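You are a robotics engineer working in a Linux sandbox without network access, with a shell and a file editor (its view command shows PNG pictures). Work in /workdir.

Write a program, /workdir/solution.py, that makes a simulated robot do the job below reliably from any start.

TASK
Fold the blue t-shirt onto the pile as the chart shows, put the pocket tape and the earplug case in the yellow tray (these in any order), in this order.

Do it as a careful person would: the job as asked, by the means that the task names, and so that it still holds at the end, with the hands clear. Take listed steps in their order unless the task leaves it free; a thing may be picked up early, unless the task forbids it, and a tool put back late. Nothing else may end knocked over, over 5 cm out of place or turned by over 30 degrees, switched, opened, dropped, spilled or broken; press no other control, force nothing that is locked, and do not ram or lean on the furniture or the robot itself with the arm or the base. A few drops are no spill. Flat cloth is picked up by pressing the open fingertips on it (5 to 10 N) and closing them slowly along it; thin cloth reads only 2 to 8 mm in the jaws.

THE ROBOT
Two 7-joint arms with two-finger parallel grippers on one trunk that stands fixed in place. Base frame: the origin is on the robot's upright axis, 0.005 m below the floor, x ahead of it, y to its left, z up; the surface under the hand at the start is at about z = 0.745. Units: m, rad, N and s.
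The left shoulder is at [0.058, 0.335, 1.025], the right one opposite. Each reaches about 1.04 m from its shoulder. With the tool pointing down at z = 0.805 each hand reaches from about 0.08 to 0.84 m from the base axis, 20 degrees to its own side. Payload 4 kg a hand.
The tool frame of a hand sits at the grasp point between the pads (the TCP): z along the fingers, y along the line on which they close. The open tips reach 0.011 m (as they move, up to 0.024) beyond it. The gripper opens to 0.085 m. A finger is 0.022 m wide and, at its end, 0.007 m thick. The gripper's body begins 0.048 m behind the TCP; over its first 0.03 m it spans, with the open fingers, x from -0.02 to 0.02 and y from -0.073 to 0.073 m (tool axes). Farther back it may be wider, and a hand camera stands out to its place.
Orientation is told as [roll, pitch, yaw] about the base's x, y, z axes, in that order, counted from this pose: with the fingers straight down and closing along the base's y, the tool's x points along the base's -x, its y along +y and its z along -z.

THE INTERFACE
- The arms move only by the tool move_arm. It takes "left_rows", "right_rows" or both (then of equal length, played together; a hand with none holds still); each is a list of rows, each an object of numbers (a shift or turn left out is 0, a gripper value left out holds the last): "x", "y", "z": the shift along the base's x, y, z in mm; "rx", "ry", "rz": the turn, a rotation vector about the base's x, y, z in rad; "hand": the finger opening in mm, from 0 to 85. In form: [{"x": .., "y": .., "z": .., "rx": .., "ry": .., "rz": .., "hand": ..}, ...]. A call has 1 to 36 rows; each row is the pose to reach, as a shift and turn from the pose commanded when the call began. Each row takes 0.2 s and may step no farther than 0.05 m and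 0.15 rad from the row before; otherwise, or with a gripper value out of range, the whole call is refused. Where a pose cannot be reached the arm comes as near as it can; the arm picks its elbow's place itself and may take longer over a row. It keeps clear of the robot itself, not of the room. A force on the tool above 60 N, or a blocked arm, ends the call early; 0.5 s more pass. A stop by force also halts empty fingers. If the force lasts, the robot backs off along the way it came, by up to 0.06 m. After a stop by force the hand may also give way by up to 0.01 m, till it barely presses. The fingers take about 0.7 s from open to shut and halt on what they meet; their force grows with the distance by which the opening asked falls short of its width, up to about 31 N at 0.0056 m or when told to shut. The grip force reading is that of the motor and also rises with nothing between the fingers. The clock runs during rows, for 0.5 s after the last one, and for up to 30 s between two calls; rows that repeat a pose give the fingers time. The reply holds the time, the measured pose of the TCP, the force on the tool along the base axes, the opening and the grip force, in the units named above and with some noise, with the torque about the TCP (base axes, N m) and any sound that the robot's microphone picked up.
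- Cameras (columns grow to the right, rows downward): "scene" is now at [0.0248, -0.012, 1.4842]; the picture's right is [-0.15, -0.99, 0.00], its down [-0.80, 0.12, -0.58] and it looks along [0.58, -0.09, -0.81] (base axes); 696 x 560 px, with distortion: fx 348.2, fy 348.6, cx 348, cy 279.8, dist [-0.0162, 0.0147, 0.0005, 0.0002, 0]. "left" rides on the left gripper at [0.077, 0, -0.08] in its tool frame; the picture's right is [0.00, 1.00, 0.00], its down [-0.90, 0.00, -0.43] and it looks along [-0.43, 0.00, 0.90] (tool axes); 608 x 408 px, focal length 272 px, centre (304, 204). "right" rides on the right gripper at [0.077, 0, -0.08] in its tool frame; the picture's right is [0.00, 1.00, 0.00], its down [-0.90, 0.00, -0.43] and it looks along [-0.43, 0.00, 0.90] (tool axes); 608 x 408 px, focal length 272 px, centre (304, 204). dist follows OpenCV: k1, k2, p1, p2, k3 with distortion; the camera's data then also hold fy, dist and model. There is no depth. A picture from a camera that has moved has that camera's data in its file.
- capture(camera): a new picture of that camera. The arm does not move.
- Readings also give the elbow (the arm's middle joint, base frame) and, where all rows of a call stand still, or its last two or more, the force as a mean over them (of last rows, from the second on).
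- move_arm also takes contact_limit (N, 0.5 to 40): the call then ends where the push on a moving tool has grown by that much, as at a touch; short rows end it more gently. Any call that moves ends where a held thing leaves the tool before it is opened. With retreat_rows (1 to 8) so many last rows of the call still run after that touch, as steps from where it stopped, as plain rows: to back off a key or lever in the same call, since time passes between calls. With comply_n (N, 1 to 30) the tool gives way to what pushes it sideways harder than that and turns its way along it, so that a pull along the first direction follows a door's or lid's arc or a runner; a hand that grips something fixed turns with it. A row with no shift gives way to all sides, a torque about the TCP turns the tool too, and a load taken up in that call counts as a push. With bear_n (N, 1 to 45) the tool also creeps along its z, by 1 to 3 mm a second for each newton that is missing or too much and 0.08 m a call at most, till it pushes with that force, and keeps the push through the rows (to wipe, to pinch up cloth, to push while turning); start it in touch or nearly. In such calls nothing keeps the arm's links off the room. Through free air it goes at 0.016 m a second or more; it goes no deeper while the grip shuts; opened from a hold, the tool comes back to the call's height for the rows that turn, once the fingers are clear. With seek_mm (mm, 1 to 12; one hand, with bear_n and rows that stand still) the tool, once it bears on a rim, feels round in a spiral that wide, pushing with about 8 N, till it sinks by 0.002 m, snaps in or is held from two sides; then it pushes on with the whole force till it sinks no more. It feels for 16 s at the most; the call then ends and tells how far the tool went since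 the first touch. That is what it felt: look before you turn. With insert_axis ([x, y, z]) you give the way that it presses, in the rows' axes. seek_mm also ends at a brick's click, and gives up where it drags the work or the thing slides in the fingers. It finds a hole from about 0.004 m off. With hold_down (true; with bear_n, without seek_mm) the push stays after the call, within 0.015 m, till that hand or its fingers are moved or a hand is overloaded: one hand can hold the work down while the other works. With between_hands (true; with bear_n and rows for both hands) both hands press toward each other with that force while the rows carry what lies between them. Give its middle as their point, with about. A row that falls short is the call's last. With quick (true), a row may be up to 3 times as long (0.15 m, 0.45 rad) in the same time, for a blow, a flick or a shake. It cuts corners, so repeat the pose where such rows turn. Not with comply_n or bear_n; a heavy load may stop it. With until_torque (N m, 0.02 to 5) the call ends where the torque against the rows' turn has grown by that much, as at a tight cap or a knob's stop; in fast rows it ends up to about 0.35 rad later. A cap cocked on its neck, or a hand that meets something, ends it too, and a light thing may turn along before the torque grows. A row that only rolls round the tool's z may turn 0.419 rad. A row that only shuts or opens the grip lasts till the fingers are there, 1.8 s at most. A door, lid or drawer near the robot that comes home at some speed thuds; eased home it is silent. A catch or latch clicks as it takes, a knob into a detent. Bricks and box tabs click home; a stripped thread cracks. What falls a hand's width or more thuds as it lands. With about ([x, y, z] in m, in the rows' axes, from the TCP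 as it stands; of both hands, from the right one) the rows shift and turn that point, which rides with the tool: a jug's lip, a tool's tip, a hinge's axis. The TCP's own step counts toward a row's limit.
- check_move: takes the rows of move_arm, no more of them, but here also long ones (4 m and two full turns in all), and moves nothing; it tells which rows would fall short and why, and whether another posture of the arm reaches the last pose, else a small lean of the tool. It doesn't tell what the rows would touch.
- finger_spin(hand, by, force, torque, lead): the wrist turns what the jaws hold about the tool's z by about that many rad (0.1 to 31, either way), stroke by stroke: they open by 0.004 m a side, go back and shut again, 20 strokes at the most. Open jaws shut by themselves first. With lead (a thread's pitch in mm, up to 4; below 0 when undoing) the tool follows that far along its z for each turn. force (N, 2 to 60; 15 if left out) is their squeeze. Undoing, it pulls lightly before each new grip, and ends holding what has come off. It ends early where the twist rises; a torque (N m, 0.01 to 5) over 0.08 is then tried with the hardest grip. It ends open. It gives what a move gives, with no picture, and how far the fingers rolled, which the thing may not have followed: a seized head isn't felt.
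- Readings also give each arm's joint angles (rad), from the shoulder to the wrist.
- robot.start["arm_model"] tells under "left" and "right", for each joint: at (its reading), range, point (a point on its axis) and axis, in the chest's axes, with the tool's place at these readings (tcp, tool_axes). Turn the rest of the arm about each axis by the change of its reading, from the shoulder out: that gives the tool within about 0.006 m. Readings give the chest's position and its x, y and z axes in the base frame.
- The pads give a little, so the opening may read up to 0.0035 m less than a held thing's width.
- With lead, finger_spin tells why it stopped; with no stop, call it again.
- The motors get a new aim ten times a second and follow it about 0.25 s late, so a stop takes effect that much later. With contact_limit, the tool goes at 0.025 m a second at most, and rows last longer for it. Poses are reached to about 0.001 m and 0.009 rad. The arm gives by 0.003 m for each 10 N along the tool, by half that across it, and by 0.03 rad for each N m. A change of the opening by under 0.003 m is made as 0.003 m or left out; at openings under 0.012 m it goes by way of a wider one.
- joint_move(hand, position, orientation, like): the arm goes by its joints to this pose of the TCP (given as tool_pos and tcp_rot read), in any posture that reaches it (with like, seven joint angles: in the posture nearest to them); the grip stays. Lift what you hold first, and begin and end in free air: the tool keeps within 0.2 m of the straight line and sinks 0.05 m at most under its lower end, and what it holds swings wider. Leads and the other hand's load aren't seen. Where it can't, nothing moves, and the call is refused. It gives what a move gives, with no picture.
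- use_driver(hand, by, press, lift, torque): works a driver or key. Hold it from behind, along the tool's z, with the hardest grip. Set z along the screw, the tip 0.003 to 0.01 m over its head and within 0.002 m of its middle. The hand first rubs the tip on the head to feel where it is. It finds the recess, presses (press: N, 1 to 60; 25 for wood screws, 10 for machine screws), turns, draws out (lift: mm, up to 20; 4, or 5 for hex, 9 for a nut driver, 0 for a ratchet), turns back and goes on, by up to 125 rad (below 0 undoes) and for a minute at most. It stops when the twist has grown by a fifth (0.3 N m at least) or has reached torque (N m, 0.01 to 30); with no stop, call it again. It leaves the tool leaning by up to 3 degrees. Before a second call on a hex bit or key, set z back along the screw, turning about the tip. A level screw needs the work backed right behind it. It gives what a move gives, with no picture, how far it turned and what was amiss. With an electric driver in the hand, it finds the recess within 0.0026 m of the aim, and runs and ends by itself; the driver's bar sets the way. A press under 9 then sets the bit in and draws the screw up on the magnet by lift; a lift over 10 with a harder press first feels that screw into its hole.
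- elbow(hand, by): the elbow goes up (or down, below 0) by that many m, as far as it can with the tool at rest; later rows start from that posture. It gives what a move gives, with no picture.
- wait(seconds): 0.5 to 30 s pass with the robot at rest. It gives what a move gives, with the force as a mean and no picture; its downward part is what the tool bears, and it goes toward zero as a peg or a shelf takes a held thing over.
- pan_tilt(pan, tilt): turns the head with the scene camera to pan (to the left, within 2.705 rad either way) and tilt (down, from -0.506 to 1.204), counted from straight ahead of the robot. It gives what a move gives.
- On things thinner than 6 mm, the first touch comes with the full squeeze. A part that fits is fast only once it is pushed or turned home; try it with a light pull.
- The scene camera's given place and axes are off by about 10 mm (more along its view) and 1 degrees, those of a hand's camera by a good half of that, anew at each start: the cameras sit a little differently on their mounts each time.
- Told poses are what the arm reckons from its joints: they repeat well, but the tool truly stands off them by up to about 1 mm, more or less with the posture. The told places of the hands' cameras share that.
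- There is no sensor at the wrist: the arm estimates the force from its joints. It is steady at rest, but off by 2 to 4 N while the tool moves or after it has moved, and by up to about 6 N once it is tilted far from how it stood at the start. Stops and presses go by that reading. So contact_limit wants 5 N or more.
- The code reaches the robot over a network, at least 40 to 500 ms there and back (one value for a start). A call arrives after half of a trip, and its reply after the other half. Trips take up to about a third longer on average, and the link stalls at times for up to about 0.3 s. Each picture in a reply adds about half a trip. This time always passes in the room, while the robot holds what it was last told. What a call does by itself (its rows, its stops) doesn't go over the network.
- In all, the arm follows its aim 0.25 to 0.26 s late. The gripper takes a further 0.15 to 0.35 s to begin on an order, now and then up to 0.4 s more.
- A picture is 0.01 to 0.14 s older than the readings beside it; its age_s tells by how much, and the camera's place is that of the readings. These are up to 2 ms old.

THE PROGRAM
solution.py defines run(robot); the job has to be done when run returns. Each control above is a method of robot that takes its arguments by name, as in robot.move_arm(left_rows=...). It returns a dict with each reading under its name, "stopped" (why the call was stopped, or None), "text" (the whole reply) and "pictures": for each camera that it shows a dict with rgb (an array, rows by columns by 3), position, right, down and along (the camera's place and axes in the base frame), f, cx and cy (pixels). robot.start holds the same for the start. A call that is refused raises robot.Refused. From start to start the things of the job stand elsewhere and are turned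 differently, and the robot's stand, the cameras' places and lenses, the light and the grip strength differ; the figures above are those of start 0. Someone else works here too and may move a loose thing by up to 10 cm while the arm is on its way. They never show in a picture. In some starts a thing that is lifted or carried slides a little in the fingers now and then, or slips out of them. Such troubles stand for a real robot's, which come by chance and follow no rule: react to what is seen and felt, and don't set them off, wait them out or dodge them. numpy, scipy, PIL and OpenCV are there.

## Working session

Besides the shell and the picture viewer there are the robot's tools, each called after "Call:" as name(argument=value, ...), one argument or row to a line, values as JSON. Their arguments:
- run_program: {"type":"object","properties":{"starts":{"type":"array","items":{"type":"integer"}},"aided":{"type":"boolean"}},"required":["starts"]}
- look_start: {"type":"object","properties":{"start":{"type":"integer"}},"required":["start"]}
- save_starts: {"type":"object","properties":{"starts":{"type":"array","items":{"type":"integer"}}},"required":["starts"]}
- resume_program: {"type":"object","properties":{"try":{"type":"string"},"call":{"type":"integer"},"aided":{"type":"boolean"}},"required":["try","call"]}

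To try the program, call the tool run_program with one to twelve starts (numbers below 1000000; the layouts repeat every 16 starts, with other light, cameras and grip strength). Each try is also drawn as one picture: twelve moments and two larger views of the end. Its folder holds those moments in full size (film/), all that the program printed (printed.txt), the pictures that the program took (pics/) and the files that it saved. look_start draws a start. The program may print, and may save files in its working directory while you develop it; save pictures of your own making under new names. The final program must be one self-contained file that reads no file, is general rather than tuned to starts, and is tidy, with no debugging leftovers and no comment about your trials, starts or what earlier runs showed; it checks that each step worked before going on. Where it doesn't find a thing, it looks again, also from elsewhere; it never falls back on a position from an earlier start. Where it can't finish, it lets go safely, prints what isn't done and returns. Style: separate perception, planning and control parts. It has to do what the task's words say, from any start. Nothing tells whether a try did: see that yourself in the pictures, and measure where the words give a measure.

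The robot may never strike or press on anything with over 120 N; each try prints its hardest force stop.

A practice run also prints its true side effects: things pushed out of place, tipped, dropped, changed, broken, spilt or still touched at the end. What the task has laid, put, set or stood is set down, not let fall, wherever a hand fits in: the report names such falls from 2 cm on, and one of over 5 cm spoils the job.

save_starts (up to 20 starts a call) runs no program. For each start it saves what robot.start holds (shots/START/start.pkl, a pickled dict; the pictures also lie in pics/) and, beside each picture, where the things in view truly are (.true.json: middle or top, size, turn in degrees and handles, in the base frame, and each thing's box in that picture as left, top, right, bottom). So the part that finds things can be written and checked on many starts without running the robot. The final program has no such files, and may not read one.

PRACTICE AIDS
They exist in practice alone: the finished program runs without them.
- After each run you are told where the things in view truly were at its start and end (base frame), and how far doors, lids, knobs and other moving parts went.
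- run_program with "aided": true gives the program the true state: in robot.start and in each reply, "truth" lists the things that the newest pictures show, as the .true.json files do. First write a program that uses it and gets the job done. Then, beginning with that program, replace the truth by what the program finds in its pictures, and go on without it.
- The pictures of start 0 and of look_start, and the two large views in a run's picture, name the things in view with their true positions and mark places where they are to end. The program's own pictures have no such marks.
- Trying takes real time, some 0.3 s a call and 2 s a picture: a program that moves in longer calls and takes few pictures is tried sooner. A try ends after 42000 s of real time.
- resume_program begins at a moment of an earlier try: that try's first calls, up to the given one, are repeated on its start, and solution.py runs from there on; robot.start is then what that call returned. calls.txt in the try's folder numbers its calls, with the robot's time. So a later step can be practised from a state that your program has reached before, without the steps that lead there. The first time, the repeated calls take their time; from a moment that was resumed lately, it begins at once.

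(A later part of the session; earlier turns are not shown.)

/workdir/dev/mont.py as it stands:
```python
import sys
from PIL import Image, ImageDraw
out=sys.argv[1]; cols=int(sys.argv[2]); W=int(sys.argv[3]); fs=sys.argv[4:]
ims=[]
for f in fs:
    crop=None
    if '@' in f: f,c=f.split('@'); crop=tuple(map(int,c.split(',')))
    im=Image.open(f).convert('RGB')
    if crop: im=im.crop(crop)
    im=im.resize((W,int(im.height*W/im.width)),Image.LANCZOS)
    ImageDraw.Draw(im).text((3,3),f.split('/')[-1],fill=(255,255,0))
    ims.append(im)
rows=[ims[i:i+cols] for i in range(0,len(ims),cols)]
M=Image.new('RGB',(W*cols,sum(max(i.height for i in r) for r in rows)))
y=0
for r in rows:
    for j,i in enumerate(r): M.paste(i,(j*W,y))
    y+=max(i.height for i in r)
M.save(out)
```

Call:
run_program(
  starts=[88,89,90,91,92,93,94,95,96,97,98,99],
)

```text
start 88: the program ran to its end; ended at 512 s after 257 calls; force stops 0; side effects: none; picture: runs/056_start88/film.png
truly, at the start (base frame, m): blue t-shirt middle [0.668, -0.274, 0.747], its own corners (two of the hem, then the upper outer ends) [[0.882, -0.663, 0.747], [0.387, -0.618, 0.747], [0.324, -0.06, 0.747], [1.045, -0.126, 0.747]], the middle of its top edge [0.696, 0.037, 0.747], 100% lying open; pocket tape middle [0.405, 0.045, 0.758], turned -56.0 degrees; yellow tray top [0.512, 0.166, 0.749], turned -95.0 degrees; earplug case middle [0.422, 0.3, 0.755], turned -6.0 degrees; yellow tray middle [0.512, 0.166, 0.76], turned -95.0 degrees
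truly, at the end (base frame, m): blue t-shirt middle [0.494, -0.821, 0.796], its own corners (two of the hem, then the upper outer ends) [[0.626, -0.766, 0.794], [0.61, -0.872, 0.794], [0.529, -0.743, 0.798], [0.551, -0.892, 0.794]], the middle of its top edge [0.679, -0.816, 0.786], 28% lying open; pocket tape middle [0.48, 0.17, 0.762], turned -9.0 degrees; yellow tray top [0.513, 0.167, 0.749], turned -95.0 degrees; earplug case middle [0.548, 0.165, 0.759], turned 175.0 degrees; folded t-shirt middle [0.514, -0.81, 0.775], turned -89.0 degrees; folded t-shirt middle [0.53, -0.806, 0.754], turned -90.0 degrees

start 89: the program ran to its end; ended at 625 s after 271 calls; force stops 0; side effects: none; picture: runs/056_start89/film.png
truly, at the start (base frame, m): blue t-shirt middle [0.7, -0.165, 0.734], its own corners (two of the hem, then the upper outer ends) [[0.971, -0.517, 0.734], [0.474, -0.547, 0.734], [0.328, -0.005, 0.734], [1.051, 0.039, 0.734]], the middle of its top edge [0.682, 0.147, 0.734], 100% lying open; pocket tape middle [0.357, 0.099, 0.745], turned -52.0 degrees; yellow tray top [0.48, 0.247, 0.736], turned -87.0 degrees; earplug case middle [0.383, 0.372, 0.742], turned -9.0 degrees; yellow tray middle [0.48, 0.247, 0.747], turned -87.0 degrees
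truly, at the end (base frame, m): blue t-shirt middle [0.556, -0.749, 0.783], its own corners (two of the hem, then the upper outer ends) [[0.677, -0.685, 0.784], [0.656, -0.816, 0.783], [0.585, -0.677, 0.792], [0.606, -0.821, 0.784]], the middle of its top edge [0.737, -0.731, 0.773], 28% lying open; pocket tape middle [0.45, 0.248, 0.749], turned 2.0 degrees; yellow tray top [0.48, 0.248, 0.736], turned -87.0 degrees; earplug case middle [0.515, 0.251, 0.746], turned 2.0 degrees; folded t-shirt middle [0.579, -0.743, 0.762], turned -90.0 degrees; folded t-shirt middle [0.596, -0.751, 0.741], turned -91.0 degrees; yellow tray middle [0.48, 0.248, 0.747], turned -87.0 degrees

start 90: the program ran to its end; ended at 527 s after 254 calls; force stops 0; side effects: none; picture: runs/056_start90/film.png
truly, at the start (base frame, m): blue t-shirt middle [0.769, -0.189, 0.745], its own corners (two of the hem, then the upper outer ends) [[1.022, -0.554, 0.745], [0.524, -0.559, 0.745], [0.406, -0.011, 0.745], [1.13, -0.003, 0.745]], the middle of its top edge [0.766, 0.124, 0.745], 100% lying open; pocket tape middle [0.483, 0.115, 0.756], turned -98.0 degrees; yellow tray top [0.57, 0.234, 0.747], turned -89.0 degrees; earplug case middle [0.405, 0.309, 0.753], turned -103.0 degrees; yellow tray middle [0.57, 0.234, 0.758], turned -89.0 degrees
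truly, at the end (base frame, m): blue t-shirt middle [0.587, -0.743, 0.794], its own corners (two of the hem, then the upper outer ends) [[0.734, -0.719, 0.795], [0.659, -0.855, 0.794], [0.62, -0.688, 0.804], [0.625, -0.825, 0.797]], the middle of its top edge [0.767, -0.785, 0.784], 28% lying open; pocket tape middle [0.536, 0.236, 0.76], turned 1.0 degrees; yellow tray top [0.57, 0.234, 0.747], turned -90.0 degrees; earplug case middle [0.602, 0.236, 0.757], turned 180.0 degrees; folded t-shirt middle [0.611, -0.747, 0.773], turned -102.0 degrees; folded t-shirt middle [0.624, -0.753, 0.752], turned -104.0 degrees

start 91: the program ran to its end; ended at 586 s after 279 calls; force stops 0; side effects: none; picture: runs/056_start91/film.png
truly, at the start (base frame, m): blue t-shirt middle [0.726, -0.307, 0.736], its own corners (two of the hem, then the upper outer ends) [[0.956, -0.686, 0.735], [0.459, -0.662, 0.735], [0.373, -0.107, 0.735], [1.097, -0.143, 0.735]], the middle of its top edge [0.742, 0.006, 0.735], 100% lying open; pocket tape middle [0.385, 0.092, 0.747], turned -77.0 degrees; yellow tray top [0.552, 0.127, 0.738], turned -93.0 degrees; earplug case middle [0.43, 0.203, 0.744], turned 146.0 degrees; yellow tray middle [0.552, 0.127, 0.749], turned -93.0 degrees
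truly, at the end (base frame, m): blue t-shirt middle [0.502, -0.844, 0.784], its own corners (two of the hem, then the upper outer ends) [[0.632, -0.826, 0.788], [0.583, -0.949, 0.79], [0.561, -0.786, 0.787], [0.549, -0.931, 0.791]], the middle of its top edge [0.669, -0.877, 0.781], 28% lying open; pocket tape middle [0.527, 0.129, 0.751], turned -5.0 degrees; yellow tray top [0.559, 0.127, 0.738], turned -93.0 degrees; earplug case middle [0.592, 0.126, 0.748], turned -3.0 degrees

start 92: the program ran to its end; ended at 494 s after 248 calls; force stops 0; side effects: none; picture: runs/056_start92/film.png
truly, at the start (base frame, m): blue t-shirt middle [0.762, -0.294, 0.74], its own corners (two of the hem, then the upper outer ends) [[0.992, -0.673, 0.74], [0.495, -0.649, 0.74], [0.41, -0.094, 0.739], [1.133, -0.13, 0.739]], the middle of its top edge [0.778, 0.019, 0.739], 100% lying open; pocket tape middle [0.456, 0.038, 0.751], turned -86.0 degrees; yellow tray top [0.589, 0.14, 0.742], turned -93.0 degrees; earplug case middle [0.491, 0.26, 0.748], turned -162.0 degrees; yellow tray middle [0.589, 0.14, 0.753], turned -93.0 degrees
truly, at the end (base frame, m): blue t-shirt middle [0.556, -0.84, 0.788], its own corners (two of the hem, then the upper outer ends) [[0.692, -0.775, 0.795], [0.673, -0.911, 0.785], [0.587, -0.76, 0.791], [0.615, -0.913, 0.788]], the middle of its top edge [0.737, -0.827, 0.779], 27% lying open; pocket tape middle [0.563, 0.142, 0.755], turned -3.0 degrees; yellow tray top [0.593, 0.14, 0.742], turned -93.0 degrees; earplug case middle [0.629, 0.137, 0.752], turned -3.0 degrees

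start 93: the program ran to its end; ended at 577 s after 258 calls; force stops 0; side effects: none; picture: runs/056_start93/film.png
truly, at the start (base frame, m): blue t-shirt middle [0.714, -0.199, 0.733], its own corners (two of the hem, then the upper outer ends) [[0.962, -0.567, 0.733], [0.465, -0.566, 0.733], [0.352, -0.016, 0.733], [1.076, -0.017, 0.732]], the middle of its top edge [0.714, 0.114, 0.733], 100% lying open; pocket tape middle [0.372, 0.381, 0.744], turned -125.0 degrees; yellow tray top [0.519, 0.226, 0.735], turned -90.0 degrees; earplug case middle [0.449, 0.094, 0.741], turned 162.0 degrees; yellow tray middle [0.519, 0.226, 0.746], turned -90.0 degrees
truly, at the end (base frame, m): blue t-shirt middle [0.53, -0.762, 0.781], its own corners (two of the hem, then the upper outer ends) [[0.672, -0.754, 0.78], [0.645, -0.843, 0.779], [0.575, -0.707, 0.784], [0.554, -0.859, 0.781]], the middle of its top edge [0.705, -0.814, 0.772], 29% lying open; pocket tape middle [0.485, 0.222, 0.748], turned -180.0 degrees; yellow tray top [0.519, 0.223, 0.735], turned -90.0 degrees; earplug case middle [0.556, 0.222, 0.745], turned 180.0 degrees; folded t-shirt middle [0.547, -0.767, 0.761], turned -105.0 degrees; folded t-shirt middle [0.559, -0.771, 0.74], turned -107.0 degrees

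start 94: the program ran to its end; ended at 566 s after 262 calls; force stops 0; side effects: none; picture: runs/056_start94/film.png
truly, at the start (base frame, m): blue t-shirt middle [0.776, -0.238, 0.745], its own corners (two of the hem, then the upper outer ends) [[1.011, -0.614, 0.745], [0.513, -0.596, 0.745], [0.421, -0.042, 0.745], [1.144, -0.069, 0.745]], the middle of its top edge [0.787, 0.075, 0.745], 100% lying open; pocket tape middle [0.438, 0.088, 0.756], turned -77.0 degrees; yellow tray top [0.596, 0.194, 0.747], turned -92.0 degrees; earplug case middle [0.429, 0.166, 0.753], turned -120.0 degrees; yellow tray middle [0.596, 0.194, 0.758], turned -92.0 degrees
truly, at the end (base frame, m): blue t-shirt middle [0.558, -0.799, 0.794], its own corners (two of the hem, then the upper outer ends) [[0.69, -0.741, 0.798], [0.682, -0.817, 0.79], [0.584, -0.731, 0.797], [0.616, -0.88, 0.792]], the middle of its top edge [0.733, -0.78, 0.784], 26% lying open; pocket tape middle [0.564, 0.194, 0.76], turned -1.0 degrees; yellow tray top [0.597, 0.193, 0.747], turned -92.0 degrees; earplug case middle [0.629, 0.192, 0.757], turned -1.0 degrees; folded t-shirt middle [0.588, -0.797, 0.773], turned -88.0 degrees

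start 95: the program ran to its end; ended at 509 s after 258 calls; force stops 0; side effects: none; picture: runs/056_start95/film.png
truly, at the start (base frame, m): blue t-shirt middle [0.719, -0.238, 0.733], its own corners (two of the hem, then the upper outer ends) [[0.982, -0.596, 0.733], [0.485, -0.615, 0.733], [0.351, -0.07, 0.733], [1.074, -0.042, 0.732]], the middle of its top edge [0.707, 0.075, 0.733], 100% lying open; pocket tape middle [0.35, 0.121, 0.744], turned -78.0 degrees; yellow tray top [0.508, 0.179, 0.735], turned -88.0 degrees; earplug case middle [0.445, 0.286, 0.741], turned 16.0 degrees; yellow tray middle [0.508, 0.179, 0.746], turned -88.0 degrees
truly, at the end (base frame, m): blue t-shirt middle [0.594, -0.828, 0.782], its own corners (two of the hem, then the upper outer ends) [[0.694, -0.74, 0.784], [0.71, -0.859, 0.782], [0.608, -0.742, 0.786], [0.665, -0.876, 0.782]], the middle of its top edge [0.749, -0.75, 0.772], 27% lying open; pocket tape middle [0.479, 0.178, 0.748], turned 3.0 degrees; yellow tray top [0.507, 0.18, 0.735], turned -88.0 degrees; earplug case middle [0.545, 0.181, 0.745], turned 2.0 degrees

start 96: the program ran to its end; ended at 538 s after 277 calls; force stops 0; side effects: none; picture: runs/056_start96/film.png
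truly, at the start (base frame, m): blue t-shirt middle [0.732, -0.196, 0.747], its own corners (two of the hem, then the upper outer ends) [[0.981, -0.563, 0.747], [0.484, -0.563, 0.747], [0.37, -0.014, 0.747], [1.094, -0.013, 0.747]], the middle of its top edge [0.732, 0.118, 0.747], 100% lying open; pocket tape middle [0.387, 0.184, 0.758], turned -173.0 degrees; yellow tray top [0.537, 0.229, 0.749], turned -90.0 degrees; earplug case middle [0.394, 0.355, 0.755], turned 70.0 degrees; yellow tray middle [0.537, 0.229, 0.76], turned -90.0 degrees
truly, at the end (base frame, m): blue t-shirt middle [0.552, -0.757, 0.796], its own corners (two of the hem, then the upper outer ends) [[0.686, -0.689, 0.792], [0.651, -0.847, 0.8], [0.581, -0.68, 0.799], [0.62, -0.828, 0.799]], the middle of its top edge [0.732, -0.743, 0.786], 28% lying open; pocket tape middle [0.508, 0.228, 0.762], turned 178.0 degrees; yellow tray top [0.541, 0.228, 0.749], turned -90.0 degrees; earplug case middle [0.578, 0.229, 0.759], turned 0.0 degrees; folded t-shirt middle [0.575, -0.741, 0.775], turned -85.0 degrees; folded t-shirt middle [0.591, -0.739, 0.754], turned -87.0 degrees

start 97: the program ran to its end; ended at 575 s after 261 calls; force stops 0; side effects: none; picture: runs/056_start97/film.png
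truly, at the start (base frame, m): blue t-shirt middle [0.723, -0.247, 0.739], its own corners (two of the hem, then the upper outer ends) [[0.937, -0.636, 0.738], [0.442, -0.59, 0.738], [0.379, -0.033, 0.738], [1.1, -0.099, 0.738]], the middle of its top edge [0.751, 0.065, 0.738], 100% lying open; pocket tape middle [0.423, 0.203, 0.749], turned -82.0 degrees; yellow tray top [0.567, 0.193, 0.74], turned -95.0 degrees; earplug case middle [0.41, 0.288, 0.746], turned -131.0 degrees; yellow tray middle [0.567, 0.193, 0.751], turned -95.0 degrees
truly, at the end (base frame, m): blue t-shirt middle [0.509, -0.781, 0.787], its own corners (two of the hem, then the upper outer ends) [[0.643, -0.759, 0.788], [0.624, -0.833, 0.784], [0.562, -0.71, 0.789], [0.545, -0.881, 0.785]], the middle of its top edge [0.69, -0.813, 0.777], 27% lying open; pocket tape middle [0.536, 0.197, 0.753], turned -5.0 degrees; yellow tray top [0.566, 0.193, 0.74], turned -95.0 degrees; earplug case middle [0.602, 0.19, 0.75], turned 174.0 degrees; folded t-shirt middle [0.535, -0.784, 0.766], turned -101.0 degrees; folded t-shirt middle [0.549, -0.798, 0.745], turned -103.0 degrees

start 98: the program ran to its end; ended at 606 s after 265 calls; force stops 0; side effects: none; picture: runs/056_start98/film.png
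truly, at the start (base frame, m): blue t-shirt middle [0.692, -0.173, 0.735], its own corners (two of the hem, then the upper outer ends) [[0.978, -0.513, 0.734], [0.483, -0.565, 0.734], [0.313, -0.03, 0.734], [1.033, 0.046, 0.734]], the middle of its top edge [0.659, 0.138, 0.734], 100% lying open; pocket tape middle [0.325, 0.132, 0.745], turned -55.0 degrees; yellow tray top [0.454, 0.229, 0.736], turned -84.0 degrees; earplug case middle [0.308, 0.324, 0.742], turned -105.0 degrees; yellow tray middle [0.454, 0.229, 0.747], turned -84.0 degrees
truly, at the end (base frame, m): blue t-shirt middle [0.57, -0.75, 0.783], its own corners (two of the hem, then the upper outer ends) [[0.676, -0.642, 0.785], [0.671, -0.823, 0.785], [0.586, -0.676, 0.791], [0.627, -0.81, 0.781]], the middle of its top edge [0.745, -0.717, 0.781], 28% lying open; pocket tape middle [0.424, 0.225, 0.749], turned 6.0 degrees; yellow tray top [0.454, 0.229, 0.736], turned -84.0 degrees; earplug case middle [0.489, 0.232, 0.746], turned -174.0 degrees; folded t-shirt middle [0.587, -0.738, 0.762], turned -80.0 degrees; folded t-shirt middle [0.603, -0.735, 0.742], turned -82.0 degrees

start 99: the program ran to its end; ended at 537 s after 268 calls; force stops 0; side effects: none; picture: runs/056_start99/film.png
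truly, at the start (base frame, m): blue t-shirt middle [0.739, -0.257, 0.745], its own corners (two of the hem, then the upper outer ends) [[0.997, -0.617, 0.745], [0.5, -0.63, 0.745], [0.372, -0.084, 0.745], [1.096, -0.065, 0.744]], the middle of its top edge [0.731, 0.056, 0.745], 100% lying open; pocket tape middle [0.382, 0.165, 0.756], turned -97.0 degrees; yellow tray top [0.533, 0.163, 0.747], turned -89.0 degrees; earplug case middle [0.39, 0.321, 0.753], turned 120.0 degrees; yellow tray middle [0.533, 0.163, 0.758], turned -89.0 degrees
truly, at the end (base frame, m): blue t-shirt middle [0.547, -0.845, 0.794], its own corners (two of the hem, then the upper outer ends) [[0.674, -0.789, 0.792], [0.637, -0.93, 0.793], [0.558, -0.78, 0.798], [0.614, -0.918, 0.793]], the middle of its top edge [0.723, -0.81, 0.784], 27% lying open; pocket tape middle [0.503, 0.164, 0.76], turned 2.0 degrees; yellow tray top [0.533, 0.163, 0.747], turned -89.0 degrees; earplug case middle [0.567, 0.164, 0.757], turned -179.0 degrees
```

```bash
cd /workdir; python3 dev/bundle.py 056; cp /tmp/a.png /tmp/b.png; python3 dev/final.py 056
```

```text
88 mid [ 0.546 -0.014] dir -6.2 L 0.390 W 0.277 neck -7 [[-185, -138], [-190, 136], [168, -129], [166, 114]]
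89 mid [0.513 0.074] dir 3.4 L 0.388 W 0.280 neck -2 [[-190, -139], [-185, 134], [165, -131], [156, 127]]
90 mid [0.53  0.045] dir 1.3 L 0.386 W 0.280 neck -11 [[-191, -137], [-186, 136], [162, -142], [165, 109]]
91 mid [0.552 0.008] dir -1.4 L 0.365 W 0.283 neck 8 [[-181, -140], [-172, 136], [155, -126], [136, 118]]
92 mid [0.547 0.015] dir -2.3 L 0.385 W 0.278 neck -7 [[-189, -138], [-186, 134], [164, -132], [156, 117]]
93 mid [0.512 0.046] dir 0.9 L 0.383 W 0.280 neck 4 [[-190, -139], [-183, 137], [163, -126], [156, 125]]
94 mid [0.55  0.015] dir -0.6 L 0.382 W 0.270 neck 8 [[-183, -135], [-187, 129], [167, -123], [154, 124]]
95 mid [0.519 0.069] dir 3.6 L 0.382 W 0.281 neck 1 [[-188, -139], [-180, 137], [163, -127], [156, 128]]
96 mid [0.528 0.041] dir -1.9 L 0.386 W 0.278 neck -9 [[-194, -137], [-185, 134], [164, -131], [164, 115]]
97 mid [ 0.533 -0.005] dir -5.0 L 0.380 W 0.267 neck 10 [[-185, -132], [-185, 124], [162, -118], [159, 126]]
98 mid [0.482 0.101] dir 8.7 L 0.380 W 0.280 neck -0 [[-189, -139], [-181, 136], [163, -126], [151, 125]]
99 mid [0.5   0.061] dir 2.5 L 0.385 W 0.272 neck 9 [[-191, -133], [-183, 132], [164, -123], [160, 128]]
056_start88 pile 0.352 0.270 stack 0.364 0.277 end 0.365 0.279 grow [ 0  4  8 -4] print [ 9 11] home 10 mm 3 deg 
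056_start89 pile 0.352 0.270 stack 0.361 0.279 end 0.361 0.278 grow [ 1  6  8 -5] print [10  9] home 8 mm 5 deg 
056_start90 pile 0.353 0.271 stack 0.361 0.283 end 0.360 0.283 grow [-3  9 -4  7] print [4 0] home 19 mm -1 deg 
056_start91 pile 0.353 0.270 stack 0.358 0.279 end 0.359 0.279 grow [-3  6 -4  2] print [16  5] home 11 mm 1 deg 
056_start92 pile 0.355 0.272 stack 0.365 0.277 end 0.365 0.277 grow [ 0  6 -5  3] print [9 1] home 6 mm -0 deg 
056_start93 pile 0.354 0.272 stack 0.370 0.286 end 0.369 0.285 grow [ 6  5 -1  8] print [14 -3] home 20 mm -2 deg 
056_start94 pile 0.352 0.270 stack 0.356 0.275 end 0.353 0.275 grow [-7 15 -1  1] print [-3 -1] home 7 mm 4 deg 
056_start95 pile 0.351 0.270 stack 0.351 0.281 end 0.351 0.280 grow [-5  2  1  2] print [7 4] home 6 mm 1 deg 
056_start96 pile 0.353 0.270 stack 0.363 0.282 end 0.364 0.283 grow [-5 10 11 -5] print [ 6 15] home 5 mm 2 deg 
056_start97 pile 0.350 0.270 stack 0.356 0.267 end 0.357 0.267 grow [-3 10 -4 -4] print [ 3 -3] home 8 mm 1 deg 
056_start98 pile 0.353 0.270 stack 0.357 0.282 end 0.359 0.283 grow [ 2 -1  7 -3] print [10 11] home 9 mm 3 deg 
056_start99 pile 0.350 0.270 stack 0.360 0.274 end 0.358 0.273 grow [-6 16 -5  4] print [ 2 -7] home 6 mm 0 deg 
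```

View /tmp/a.png

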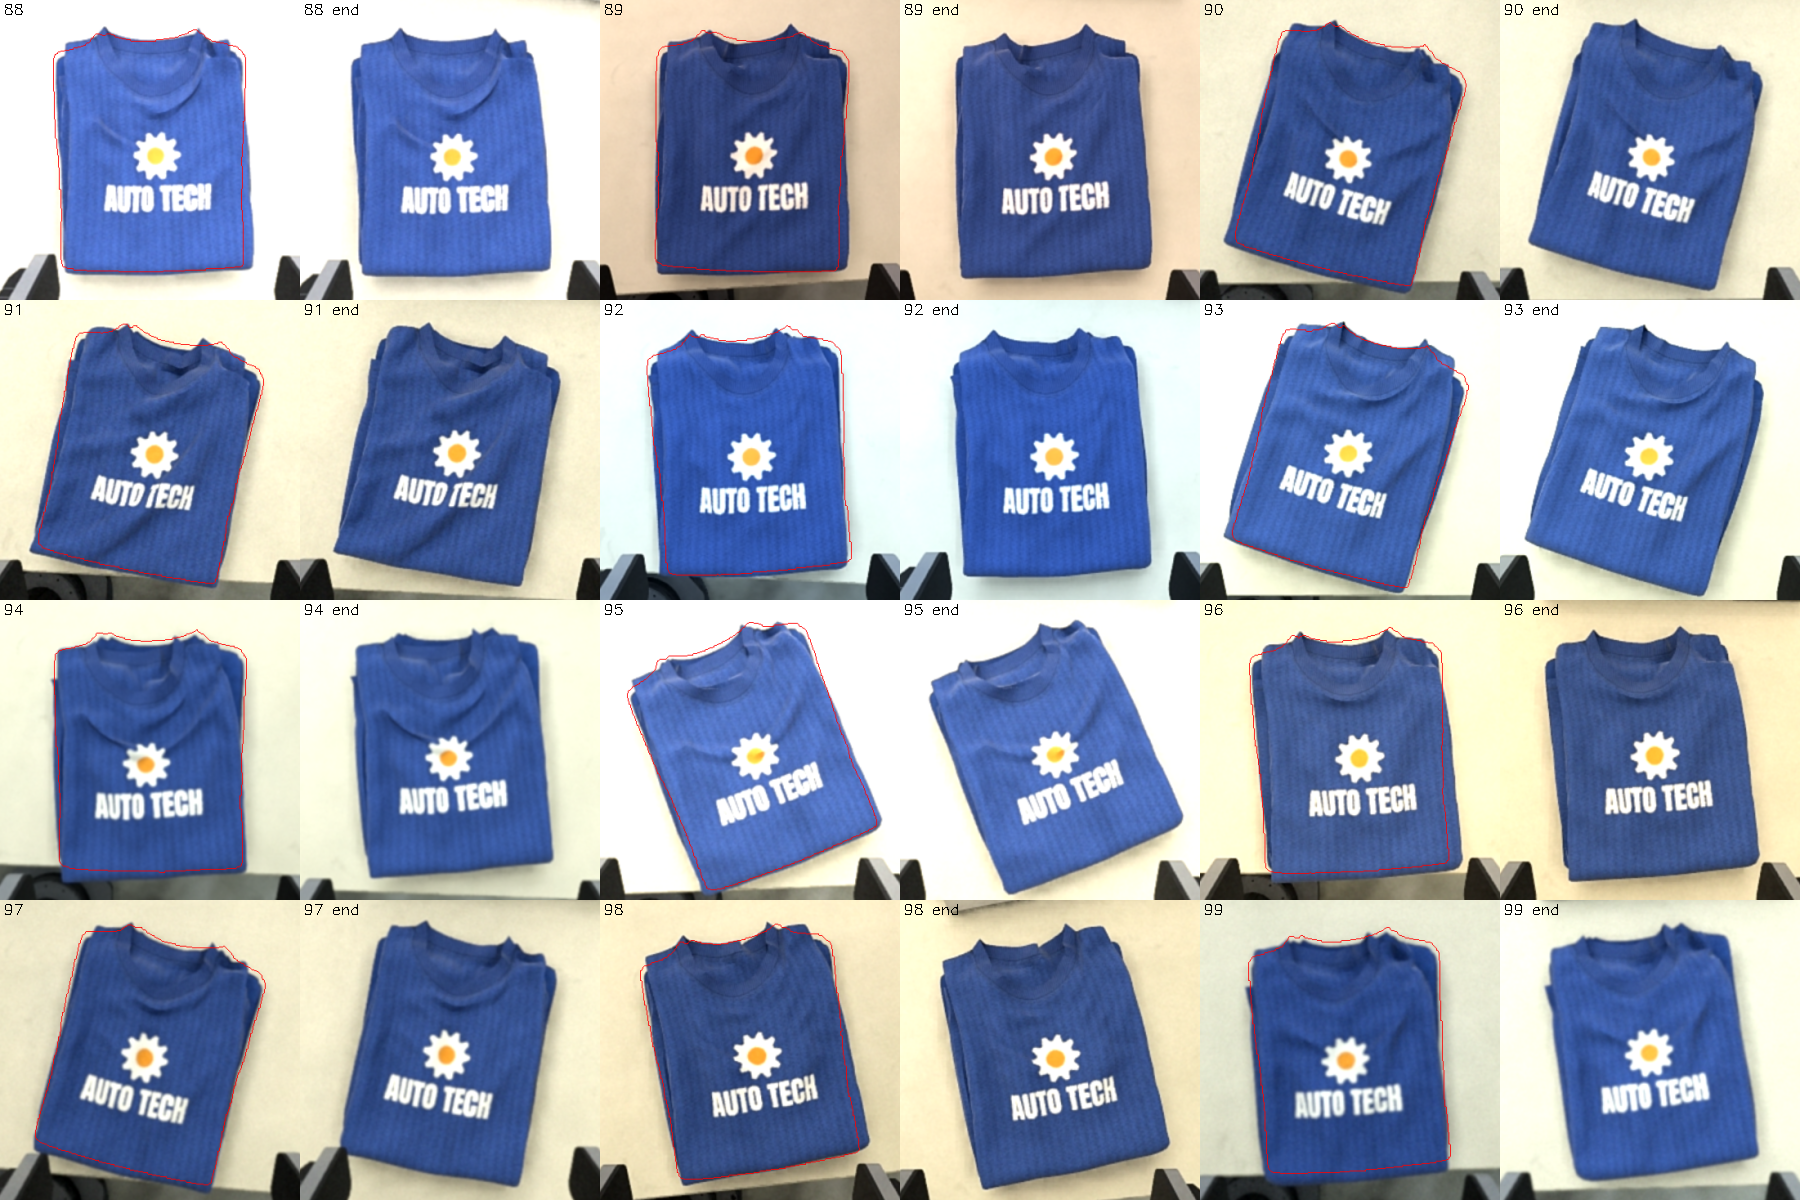

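```bash
cd /workdir && ls runs/056_start91; head -c 1200 runs/056_start91/calls.txt; echo; for d in runs/056*; do echo $d $(grep -c "left the tool" $d/calls.txt) $(grep -c -i "refus" $d/calls.txt) $(wc -l < $d/calls.txt); done; cut -c1-150 runs/056_start91/calls.txt | sed -n 110,200p
```

```text
calls.txt
film
film.png
pics
printed.txt
solution.py
1 7.9 s joint_move
2 15.3 s joint_move
3 15.5 s capture
4 17.8 s move_arm
5 18.0 s capture
6 20.6 s move_arm
7 21.9 s move_arm
8 25.6 s move_arm
9 26.7 s move_arm
10 31.1 s move_arm
11 37.0 s joint_move
12 37.1 s capture
13 37.5 s capture
14 40.2 s move_arm
15 40.4 s capture
16 40.7 s capture
17 43.6 s move_arm
18 43.8 s capture
19 46.2 s move_arm
20 47.4 s move_arm
21 51.6 s move_arm
22 52.8 s move_arm
23 55.9 s move_arm
24 56.0 s capture
25 59.4 s move_arm
26 62.1 s move_arm
27 62.3 s capture
28 63.9 s move_arm
29 64.0 s capture
30 66.0 s move_arm
31 66.2 s capture
32 67.3 s move_arm
33 67.5 s capture
34 69.2 s move_arm
35 70.5 s move_arm
36 72.6 s move_arm
37 73.6 s move_arm
38 78.1 s move_arm
39 79.2 s move_arm
40 81.5 s move_arm
41 81.7 s capture
42 85.1 s move_arm
43 85.3 s capture
44 87.4 s move_arm
45 88.7 s move_arm
46 88.9 s capture
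47 92.1 s move_arm
48 93.2 s move_arm
49 96.2 s move_arm
50 99.1 s move_arm
51 100.2 s move_arm
52 104.1 s move_arm
53 104.2 s capture
54 107.2 s move_arm
55 107.4 s capture
56 110.7 s move_arm
57 112.0 s move_arm
58 112.1 s capture
59 115.1 s move_arm
60 116.7 s move_arm
61 120.3 s move_arm
62 123.2 s move_arm
63 124.3 s move_arm
64 128.2 s m
runs/056_start88 0 0 255
runs/056_start89 0 0 267
runs/056_start90 0 0 254
runs/056_start91 0 0 277
runs/056_start92 0 0 248
runs/056_start93 0 0 256
runs/056_start94 0 0 262
runs/056_start95 0 0 256
runs/056_start96 0 0 275
runs/056_start97 0 0 259
runs/056_start98 0 0 261
runs/056_start99 0 0 266
110 217.0 s move_arm
111 222.1 s move_arm
112 223.7 s move_arm
113 225.8 s move_arm
114 231.4 s move_arm
115 231.6 s capture
116 231.8 s capture
117 235.7 s move_arm
118 237.2 s move_arm
119 238.4 s move_arm
120 239.8 s move_arm
121 242.1 s move_arm
122 246.2 s move_arm
123 248.6 s joint_move
124 248.8 s capture
125 249.1 s capture
126 252.5 s move_arm
127 253.8 s move_arm
128 258.3 s move_arm
129 259.9 s move_arm
130 260.1 s capture
131 260.3 s capture
132 263.2 s move_arm
133 264.4 s move_arm
134 266.8 s move_arm
135 268.5 s move_arm
136 269.7 s move_arm
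137 272.3 s move_arm
138 278.7 s move_arm
139 278.9 s capture
140 279.2 s capture
141 281.5 s move_arm
142 283.1 s move_arm
143 285.2 s move_arm
144 288.5 s move_arm
145 288.7 s capture
146 288.9 s capture
147 292.3 s move_arm
148 296.7 s move_arm
149 299.7 s joint_move
150 299.9 s capture
151 303.5 s move_arm
152 305.5 s move_arm
153 306.8 s move_arm
154 308.1 s move_arm
155 314.1 s move_arm
156 319.0 s move_arm
157 325.3 s joint_move
158 325.4 s capture
159 330.1 s move_arm
160 334.7 s move_arm
161 339.4 s joint_move
162 343.8 s move_arm
163 345.0 s joint_move
164 346.2 s move_arm
165 346.4 s capture
166 346.7 s capture
167 348.3 s move_arm
168 349.6 s move_arm
169 350.9 s move_arm
170 356.0 s move_arm
171 357.0 s move_arm
172 358.1 s move_arm
173 360.4 s move_arm
174 363.5 s move_arm
175 366.5 s move_arm
176 366.7 s capture
177 366.9 s capture
178 370.3 s move_arm
179 371.6 s move_arm
180 371.7 s capture
181 372.0 s capture
182 373.6 s move_arm
183 374.9 s move_arm
184 376.1 s move_arm
185 381.5 s move_arm
186 382.6 s move_arm
187 384.2 s move_arm
188 392.3 s move_arm
189 393.8 s move_arm
190 394.9 s move_arm
191 397.7 s move_arm
192 404.2 s move_arm
193 407.9 s move_arm
194 409.1 s move_arm
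195 417.1 s move_arm
196 424.9 s move_arm
197 432.8 s move_arm
198 435.1 s move_arm
199 435.3 s capture
200 437.2 s move_arm
```

View /tmp/b.png

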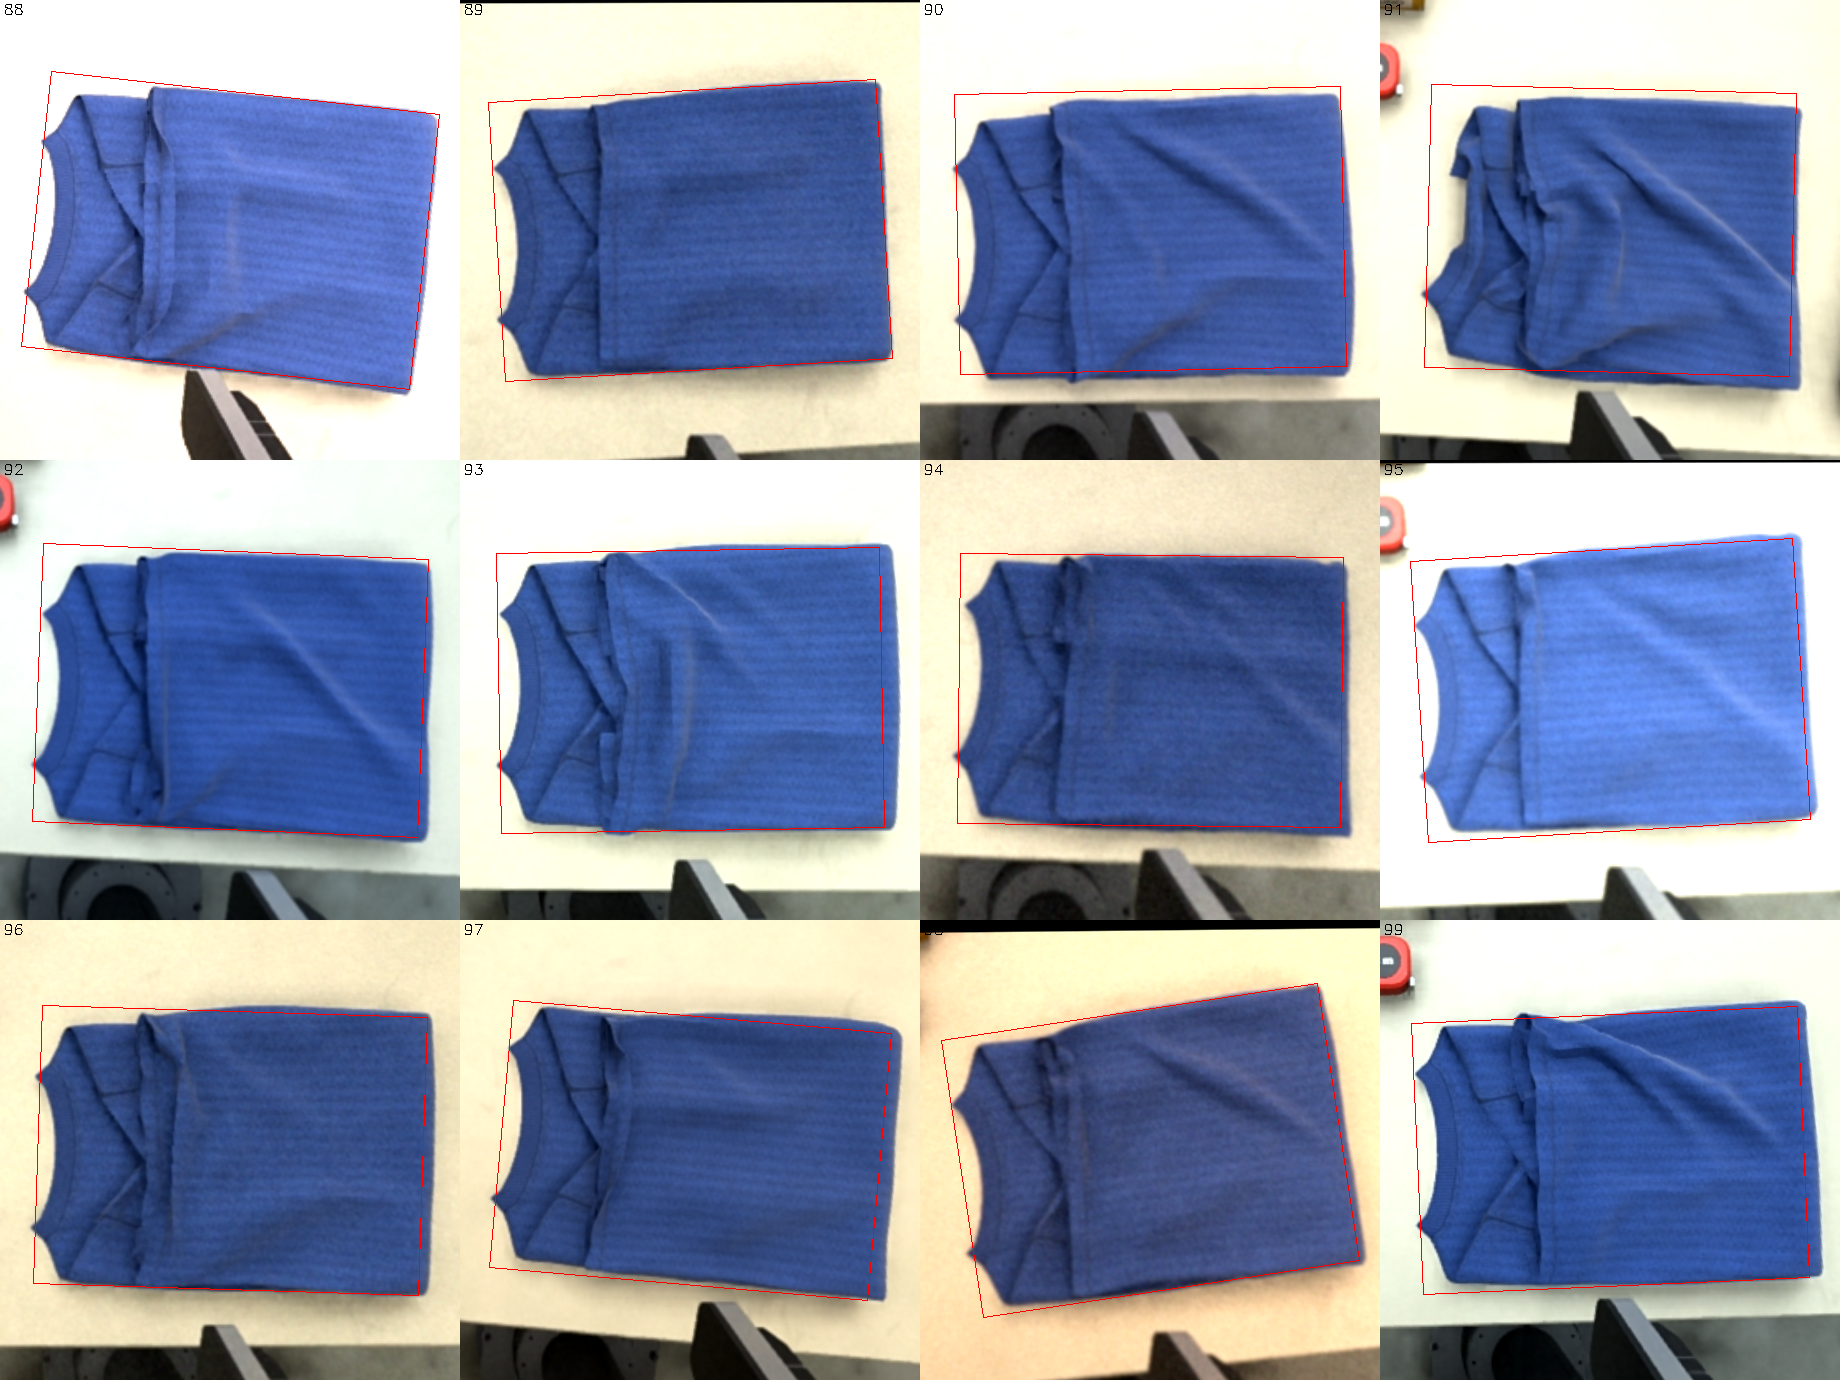

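```bash
cd /workdir && sed -n '/=== STEP 6/,/=== STEP 7/p' runs/055_start75/log.txt | cut -c1-150 | head -75; python3 dev/mont.py /tmp/a.png 4 440 $(ls runs/055_start75/v*_s6_left.jpg | head -1) $(ls runs/055_start75/v*_s6_right.jpg | head -1) $(ls runs/055_start75/v*_f6scoop_*.jpg | head -2) runs/056_start91/pics/16[5-9]*.png  runs/056_start91/pics/14[5-9]*.png
```

```text
=== STEP 6 turn_onto_pile
164 move_arm t=309.3 real=1742 {'left_rows': 15, 'right_rows': 15}
      l [0.6388, 0.1783, 0.872] F [0.5, -0.2, -0.1] w 0.0851 g 0.1 q [-0.4  1.  -0.9  1.3  0.3  1.  -0.3]
      r [0.4314, 0.1776, 0.8718] F [1.4, -0.2, 1.7] w 0.0851 g 0.1 q [-2.  -1.2 -2.4  0.4 -0.4  1.8 -0.6]
REFUSED joint_move it found no way there; nothing moved
REFUSED joint_move it found no way there; nothing moved
165 move_arm t=314.4 real=1747 {'right_rows': 17}
      r [0.3904, -0.5297, 1.0686] F [1.0, -0.5, 0.7] w 0.0851 g 0.0 q [-2.9 -0.3 -2.   1.6 -0.3  1.4  0.9]
166 joint_move t=319.2 real=1750 {'hand': 'right'}
      r [0.3909, -0.5292, 1.0691] F [1.8, 0.9, 4.1] w 0.0851 g 0.0 q [-1.4  0.4 -1.3  1.6  0.4  1.5  0.1]
167 move_arm t=324.1 real=1754 {'right_rows': 17}
      r [0.4324, 0.1759, 0.8731] F [0.5, 0.0, 1.9] w 0.0851 g 0.1 q [ 1.   1.3 -0.7  0.4  0.9  1.9 -0.9]
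168 joint_move t=326.0 real=1755 {'hand': 'right'}
      r [0.4318, 0.1775, 0.8721] F [1.2, -0.4, 1.9] w 0.0851 g 0.2 q [ 1.   1.2 -0.6  0.4  0.8  1.8 -0.9]
169 move_arm t=327.2 real=1756 {'left_rows': 2, 'right_rows': 2}
      l [0.6382, 0.1781, 0.8279] F [0.4, -1.3, 0.2] w 0.0851 g 0.1 q [-0.4  1.1 -0.8  1.3  0.3  1.  -0.3]
      r [0.4314, 0.1767, 0.8276] F [2.0, -0.2, 2.1] w 0.0851 g 0.1 q [ 1.   1.3 -0.6  0.4  0.8  1.8 -1. ]
170 capture left
171 capture right
172 move_arm t=328.9 real=1758 {'left_rows': 4, 'right_rows': 4}
      l [0.6425, 0.1865, 0.7689] F [0.4, -0.6, 1.6] w 0.0851 g 0.1 q [-0.4  1.2 -0.8  1.3  0.4  0.9 -0.3]
      r [0.431, 0.1817, 0.7708] F [-0.5, 0.7, 0.7] w 0.0851 g 0.0 q [ 1.   1.4 -0.6  0.5  0.8  1.7 -1. ]
173 move_arm t=330.1 real=1759 {'left_rows': 3, 'right_rows': 3, 'bear_n': 7}
      l [0.6423, 0.185, 0.7655] F [-1.0, 1.6, 5.1] w 0.0858 g 0.4 q [-0.4  1.2 -0.8  1.3  0.4  0.9 -0.3]
      r [0.4313, 0.1799, 0.7657] F [0.3, 0.9, 4.5] w 0.0858 g 0.5 q [ 1.   1.4 -0.6  0.5  0.8  1.7 -1. ]
174 move_arm t=331.3 real=1760 {'left_rows': 3, 'right_rows': 3, 'bear_n': 7}
      l [0.6433, 0.1849, 0.7652] F [0.7, 3.2, 4.7] w 0.0858 g 0.6 q [-0.3  1.2 -0.8  1.3  0.4  0.9 -0.3]
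      r [0.431, 0.1805, 0.765] F [0.1, 1.4, 5.6] w 0.0858 g 0.4 q [ 1.   1.4 -0.6  0.5  0.8  1.7 -1. ]
175 move_arm t=336.5 real=1909 {'left_rows': 21, 'right_rows': 21, 'bear_n': 7}
      l [0.6441, 0.114, 0.7659] F [-0.3, -0.6, 9.7] w 0.008 g 24.8 q [-0.2  1.1 -0.7  1.3  0.4  0.8 -0.4]
      r [0.4497, 0.1125, 0.7628] F [3.1, 1.8, 6.5] w 0.0083 g 15.7 q [ 0.8  1.2 -0.6  1.   0.8  1.4 -1.1]
176 move_arm t=337.5 real=1945 {'left_rows': 2, 'right_rows': 2}
      l [0.642, 0.1149, 0.7753] F [0.8, 0.9, 1.6] w 0.0067 g 20.6 q [-0.2  1.1 -0.7  1.3  0.4  0.9 -0.4]
      r [0.4485, 0.1117, 0.7739] F [1.7, 1.3, 0.6] w 0.008 g 14.1 q [ 0.8  1.2 -0.6  1.   0.8  1.4 -1.1]
177 move_arm t=339.0 real=2001 {'right_rows': 2}
      r [0.4486, 0.1118, 0.7737] F [1.3, 0.8, 0.6] w 0.007 g 25.5 q [ 0.8  1.2 -0.6  1.   0.8  1.4 -1.1]
178 capture left
179 capture right
180 move_arm t=340.2 real=2042 {'left_rows': 1, 'right_rows': 1}
      l [0.6439, 0.1133, 0.7816] F [-0.1, -0.7, -1.3] w 0.0067 g 21.4 q [-0.2  1.1 -0.7  1.2  0.4  0.9 -0.4]
      r [0.4496, 0.1124, 0.7787] F [2.3, 0.9, 0.5] w 0.007 g 24.9 q [ 0.8  1.2 -0.6  1.   0.8  1.4 -1.1]
181 capture left
182 capture right
LAND s6 [[0.578, 0.109, 0.768], [0.487, 0.096, 0.755], [0.61, 0.069, 0.74], [0.441, 0.071, 0.745]] [0.541, 0.143, 0.768]
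183 move_arm t=341.9 real=2095 {'left_rows': 2, 'right_rows': 2}
      l [0.6441, 0.1138, 0.7818] F [-0.2, 0.0, 0.8] w 0.0397 g 0.0 q [-0.2  1.1 -0.7  1.2  0.4  0.9 -0.4]
      r [0.4497, 0.1124, 0.7785] F [2.0, 0.9, 0.9] w 0.04 g 0.1 q [ 0.8  1.2 -0.6  1.   0.8  1.5 -1.1]
184 move_arm t=345.0 real=2150 {'left_rows': 12, 'right_rows': 12}
      l [0.6446, 0.2137, 0.8434] F [-0.1, -0.4, 0.1] w 0.0397 g 0.1 q [-0.1  0.9 -0.5  1.2  0.5  1.1 -0.5]
      r [0.4244, 0.2086, 0.8443] F [1.8, -1.0, 2.2] w 0.04 g 0.0 q [ 0.7  1.1 -0.7  0.9  0.7  1.3 -1.1]
185 move_arm t=347.9 real=2152 {'left_rows': 11, 'right_rows': 11}
      l [0.4835, 0.2274, 1.0963] F [1.3, -0.1, -0.4] w 0.0851 g 0.0 q [-0.3  0.1 -0.7  1.6  0.2  1.1 -0.4]
      r [0.44, -0.1718, 1.096] F [1.3, 0.5, 1.3] w 0.0851 g 0.0 q [-0.3  0.1 -0.9  1.7  0.3  1.2 -0.6]
186 joint_move t=350.6 real=2154 {'hand': 'left'}
      l [0.4834, 0.2279, 1.0965] F [1.8, -0.1, 0.6] w 0.0851 g 0.0 q [-0.8  0.4 -1.5  1.6  0.6  1.3 -0.8]
187 joint_move t=353.0 real=2156 {'hand': 'right'}
      r [0.4394, -0.1723, 1.0964] F [0.7, 0.6, 2.1] w 0.0851 g 0.1 q [-0.7  0.4 -1.6  1.7  0.6  1.3 -1. ]
188 capture left
189 capture right
190 move_arm t=356.4 real=2159 {'left_rows': 10, 'right_rows': 10}
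      l [0.6422, 0.1689, 0.8721] F [-0.8, -1.1, 0.1] w 0.0851 g 0.1 q [-0.4  1.2 -1.2  1.2  0.7  1.2 -0.6]
      r [0.4353, 0.1528, 0.8721] F [1.0, -1.6, 3.5] w 0.0851 g 0.0 q [ 0.9  1.3 -0.8  0.4  1.   1.9 -1.1]
191 move_arm t=357.5 real=2160 {'left_rows': 2, 'right_rows': 2}
      l [0.6421, 0.1709, 0.8283] F [0.4, 0.6, -1.2] w 0.0851 g 0.1 q [-0.4  1.2 -1.2  1.3  0.7  1.1 -0.6]
      r [0.4363, 0.1528, 0.8278] F [1.6, -1.4, 0.9] w 0.0851 g 0.0 q [ 0.9  1.3 -0.8  0.4  1.   1.9 -1.1]
192 capture left
193 capture right
194 move_arm t=359.3 real=2166 {'left_rows': 4, 'right_rows': 4}
      l [0.6438, 0.1751, 0.7681] F [0.6, 0.7, 0.5] w 0.0851 g 0.1 q [-0.4  1.3 -1.1  1.3  0.8  1.  -0.5]
      r [0.4331, 0.1532, 0.7694] F [0.5, 1.1, 3.1] w 0.0851 g 0.2 q [ 0.9  1.4 -0.8  0.5  1.   1.8 -1.2]
195 move_arm t=360.5 real=2180 {'left_rows': 3, 'right_rows': 3, 'bear_n': 7}
      l [0.6444, 0.1738, 0.7651] F [-0.4, 2.0, 5.7] w 0.0858 g 0.5 q [-0.4  1.3 -1.1  1.3  0.8  1.  -0.5]
      r [0.4315, 0.1521, 0.7656] F [0.7, 2.0, 2.6] w 0.0851 g 0.0 q [ 0.9  1.4 -0.8  0.5  1.   1.8 -1.2]
196 move_arm t=361.8 real=2194 {'left_rows': 3, 'right_rows': 3, 'bear_n': 7}
      l [0.6444, 0.1741, 0.7646] F [-0.3, 2.7, 5.9] w 0.0861 g 0.9 q [-0.4  1.3 -1.1  1.3  0.8  1.  -0.5]Traceback (most recent call last):
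  File "/workdir/dev/mont.py", line 8, in <module>
    im=Image.open(f).convert('RGB')
       ~~~~~~~~~~^^^
    fp = builtins.open(filename, "rb")
FileNotFoundError: [Errno 2] No such file or directory: 'runs/056_start91/pics/16[5-9]*.png'
```

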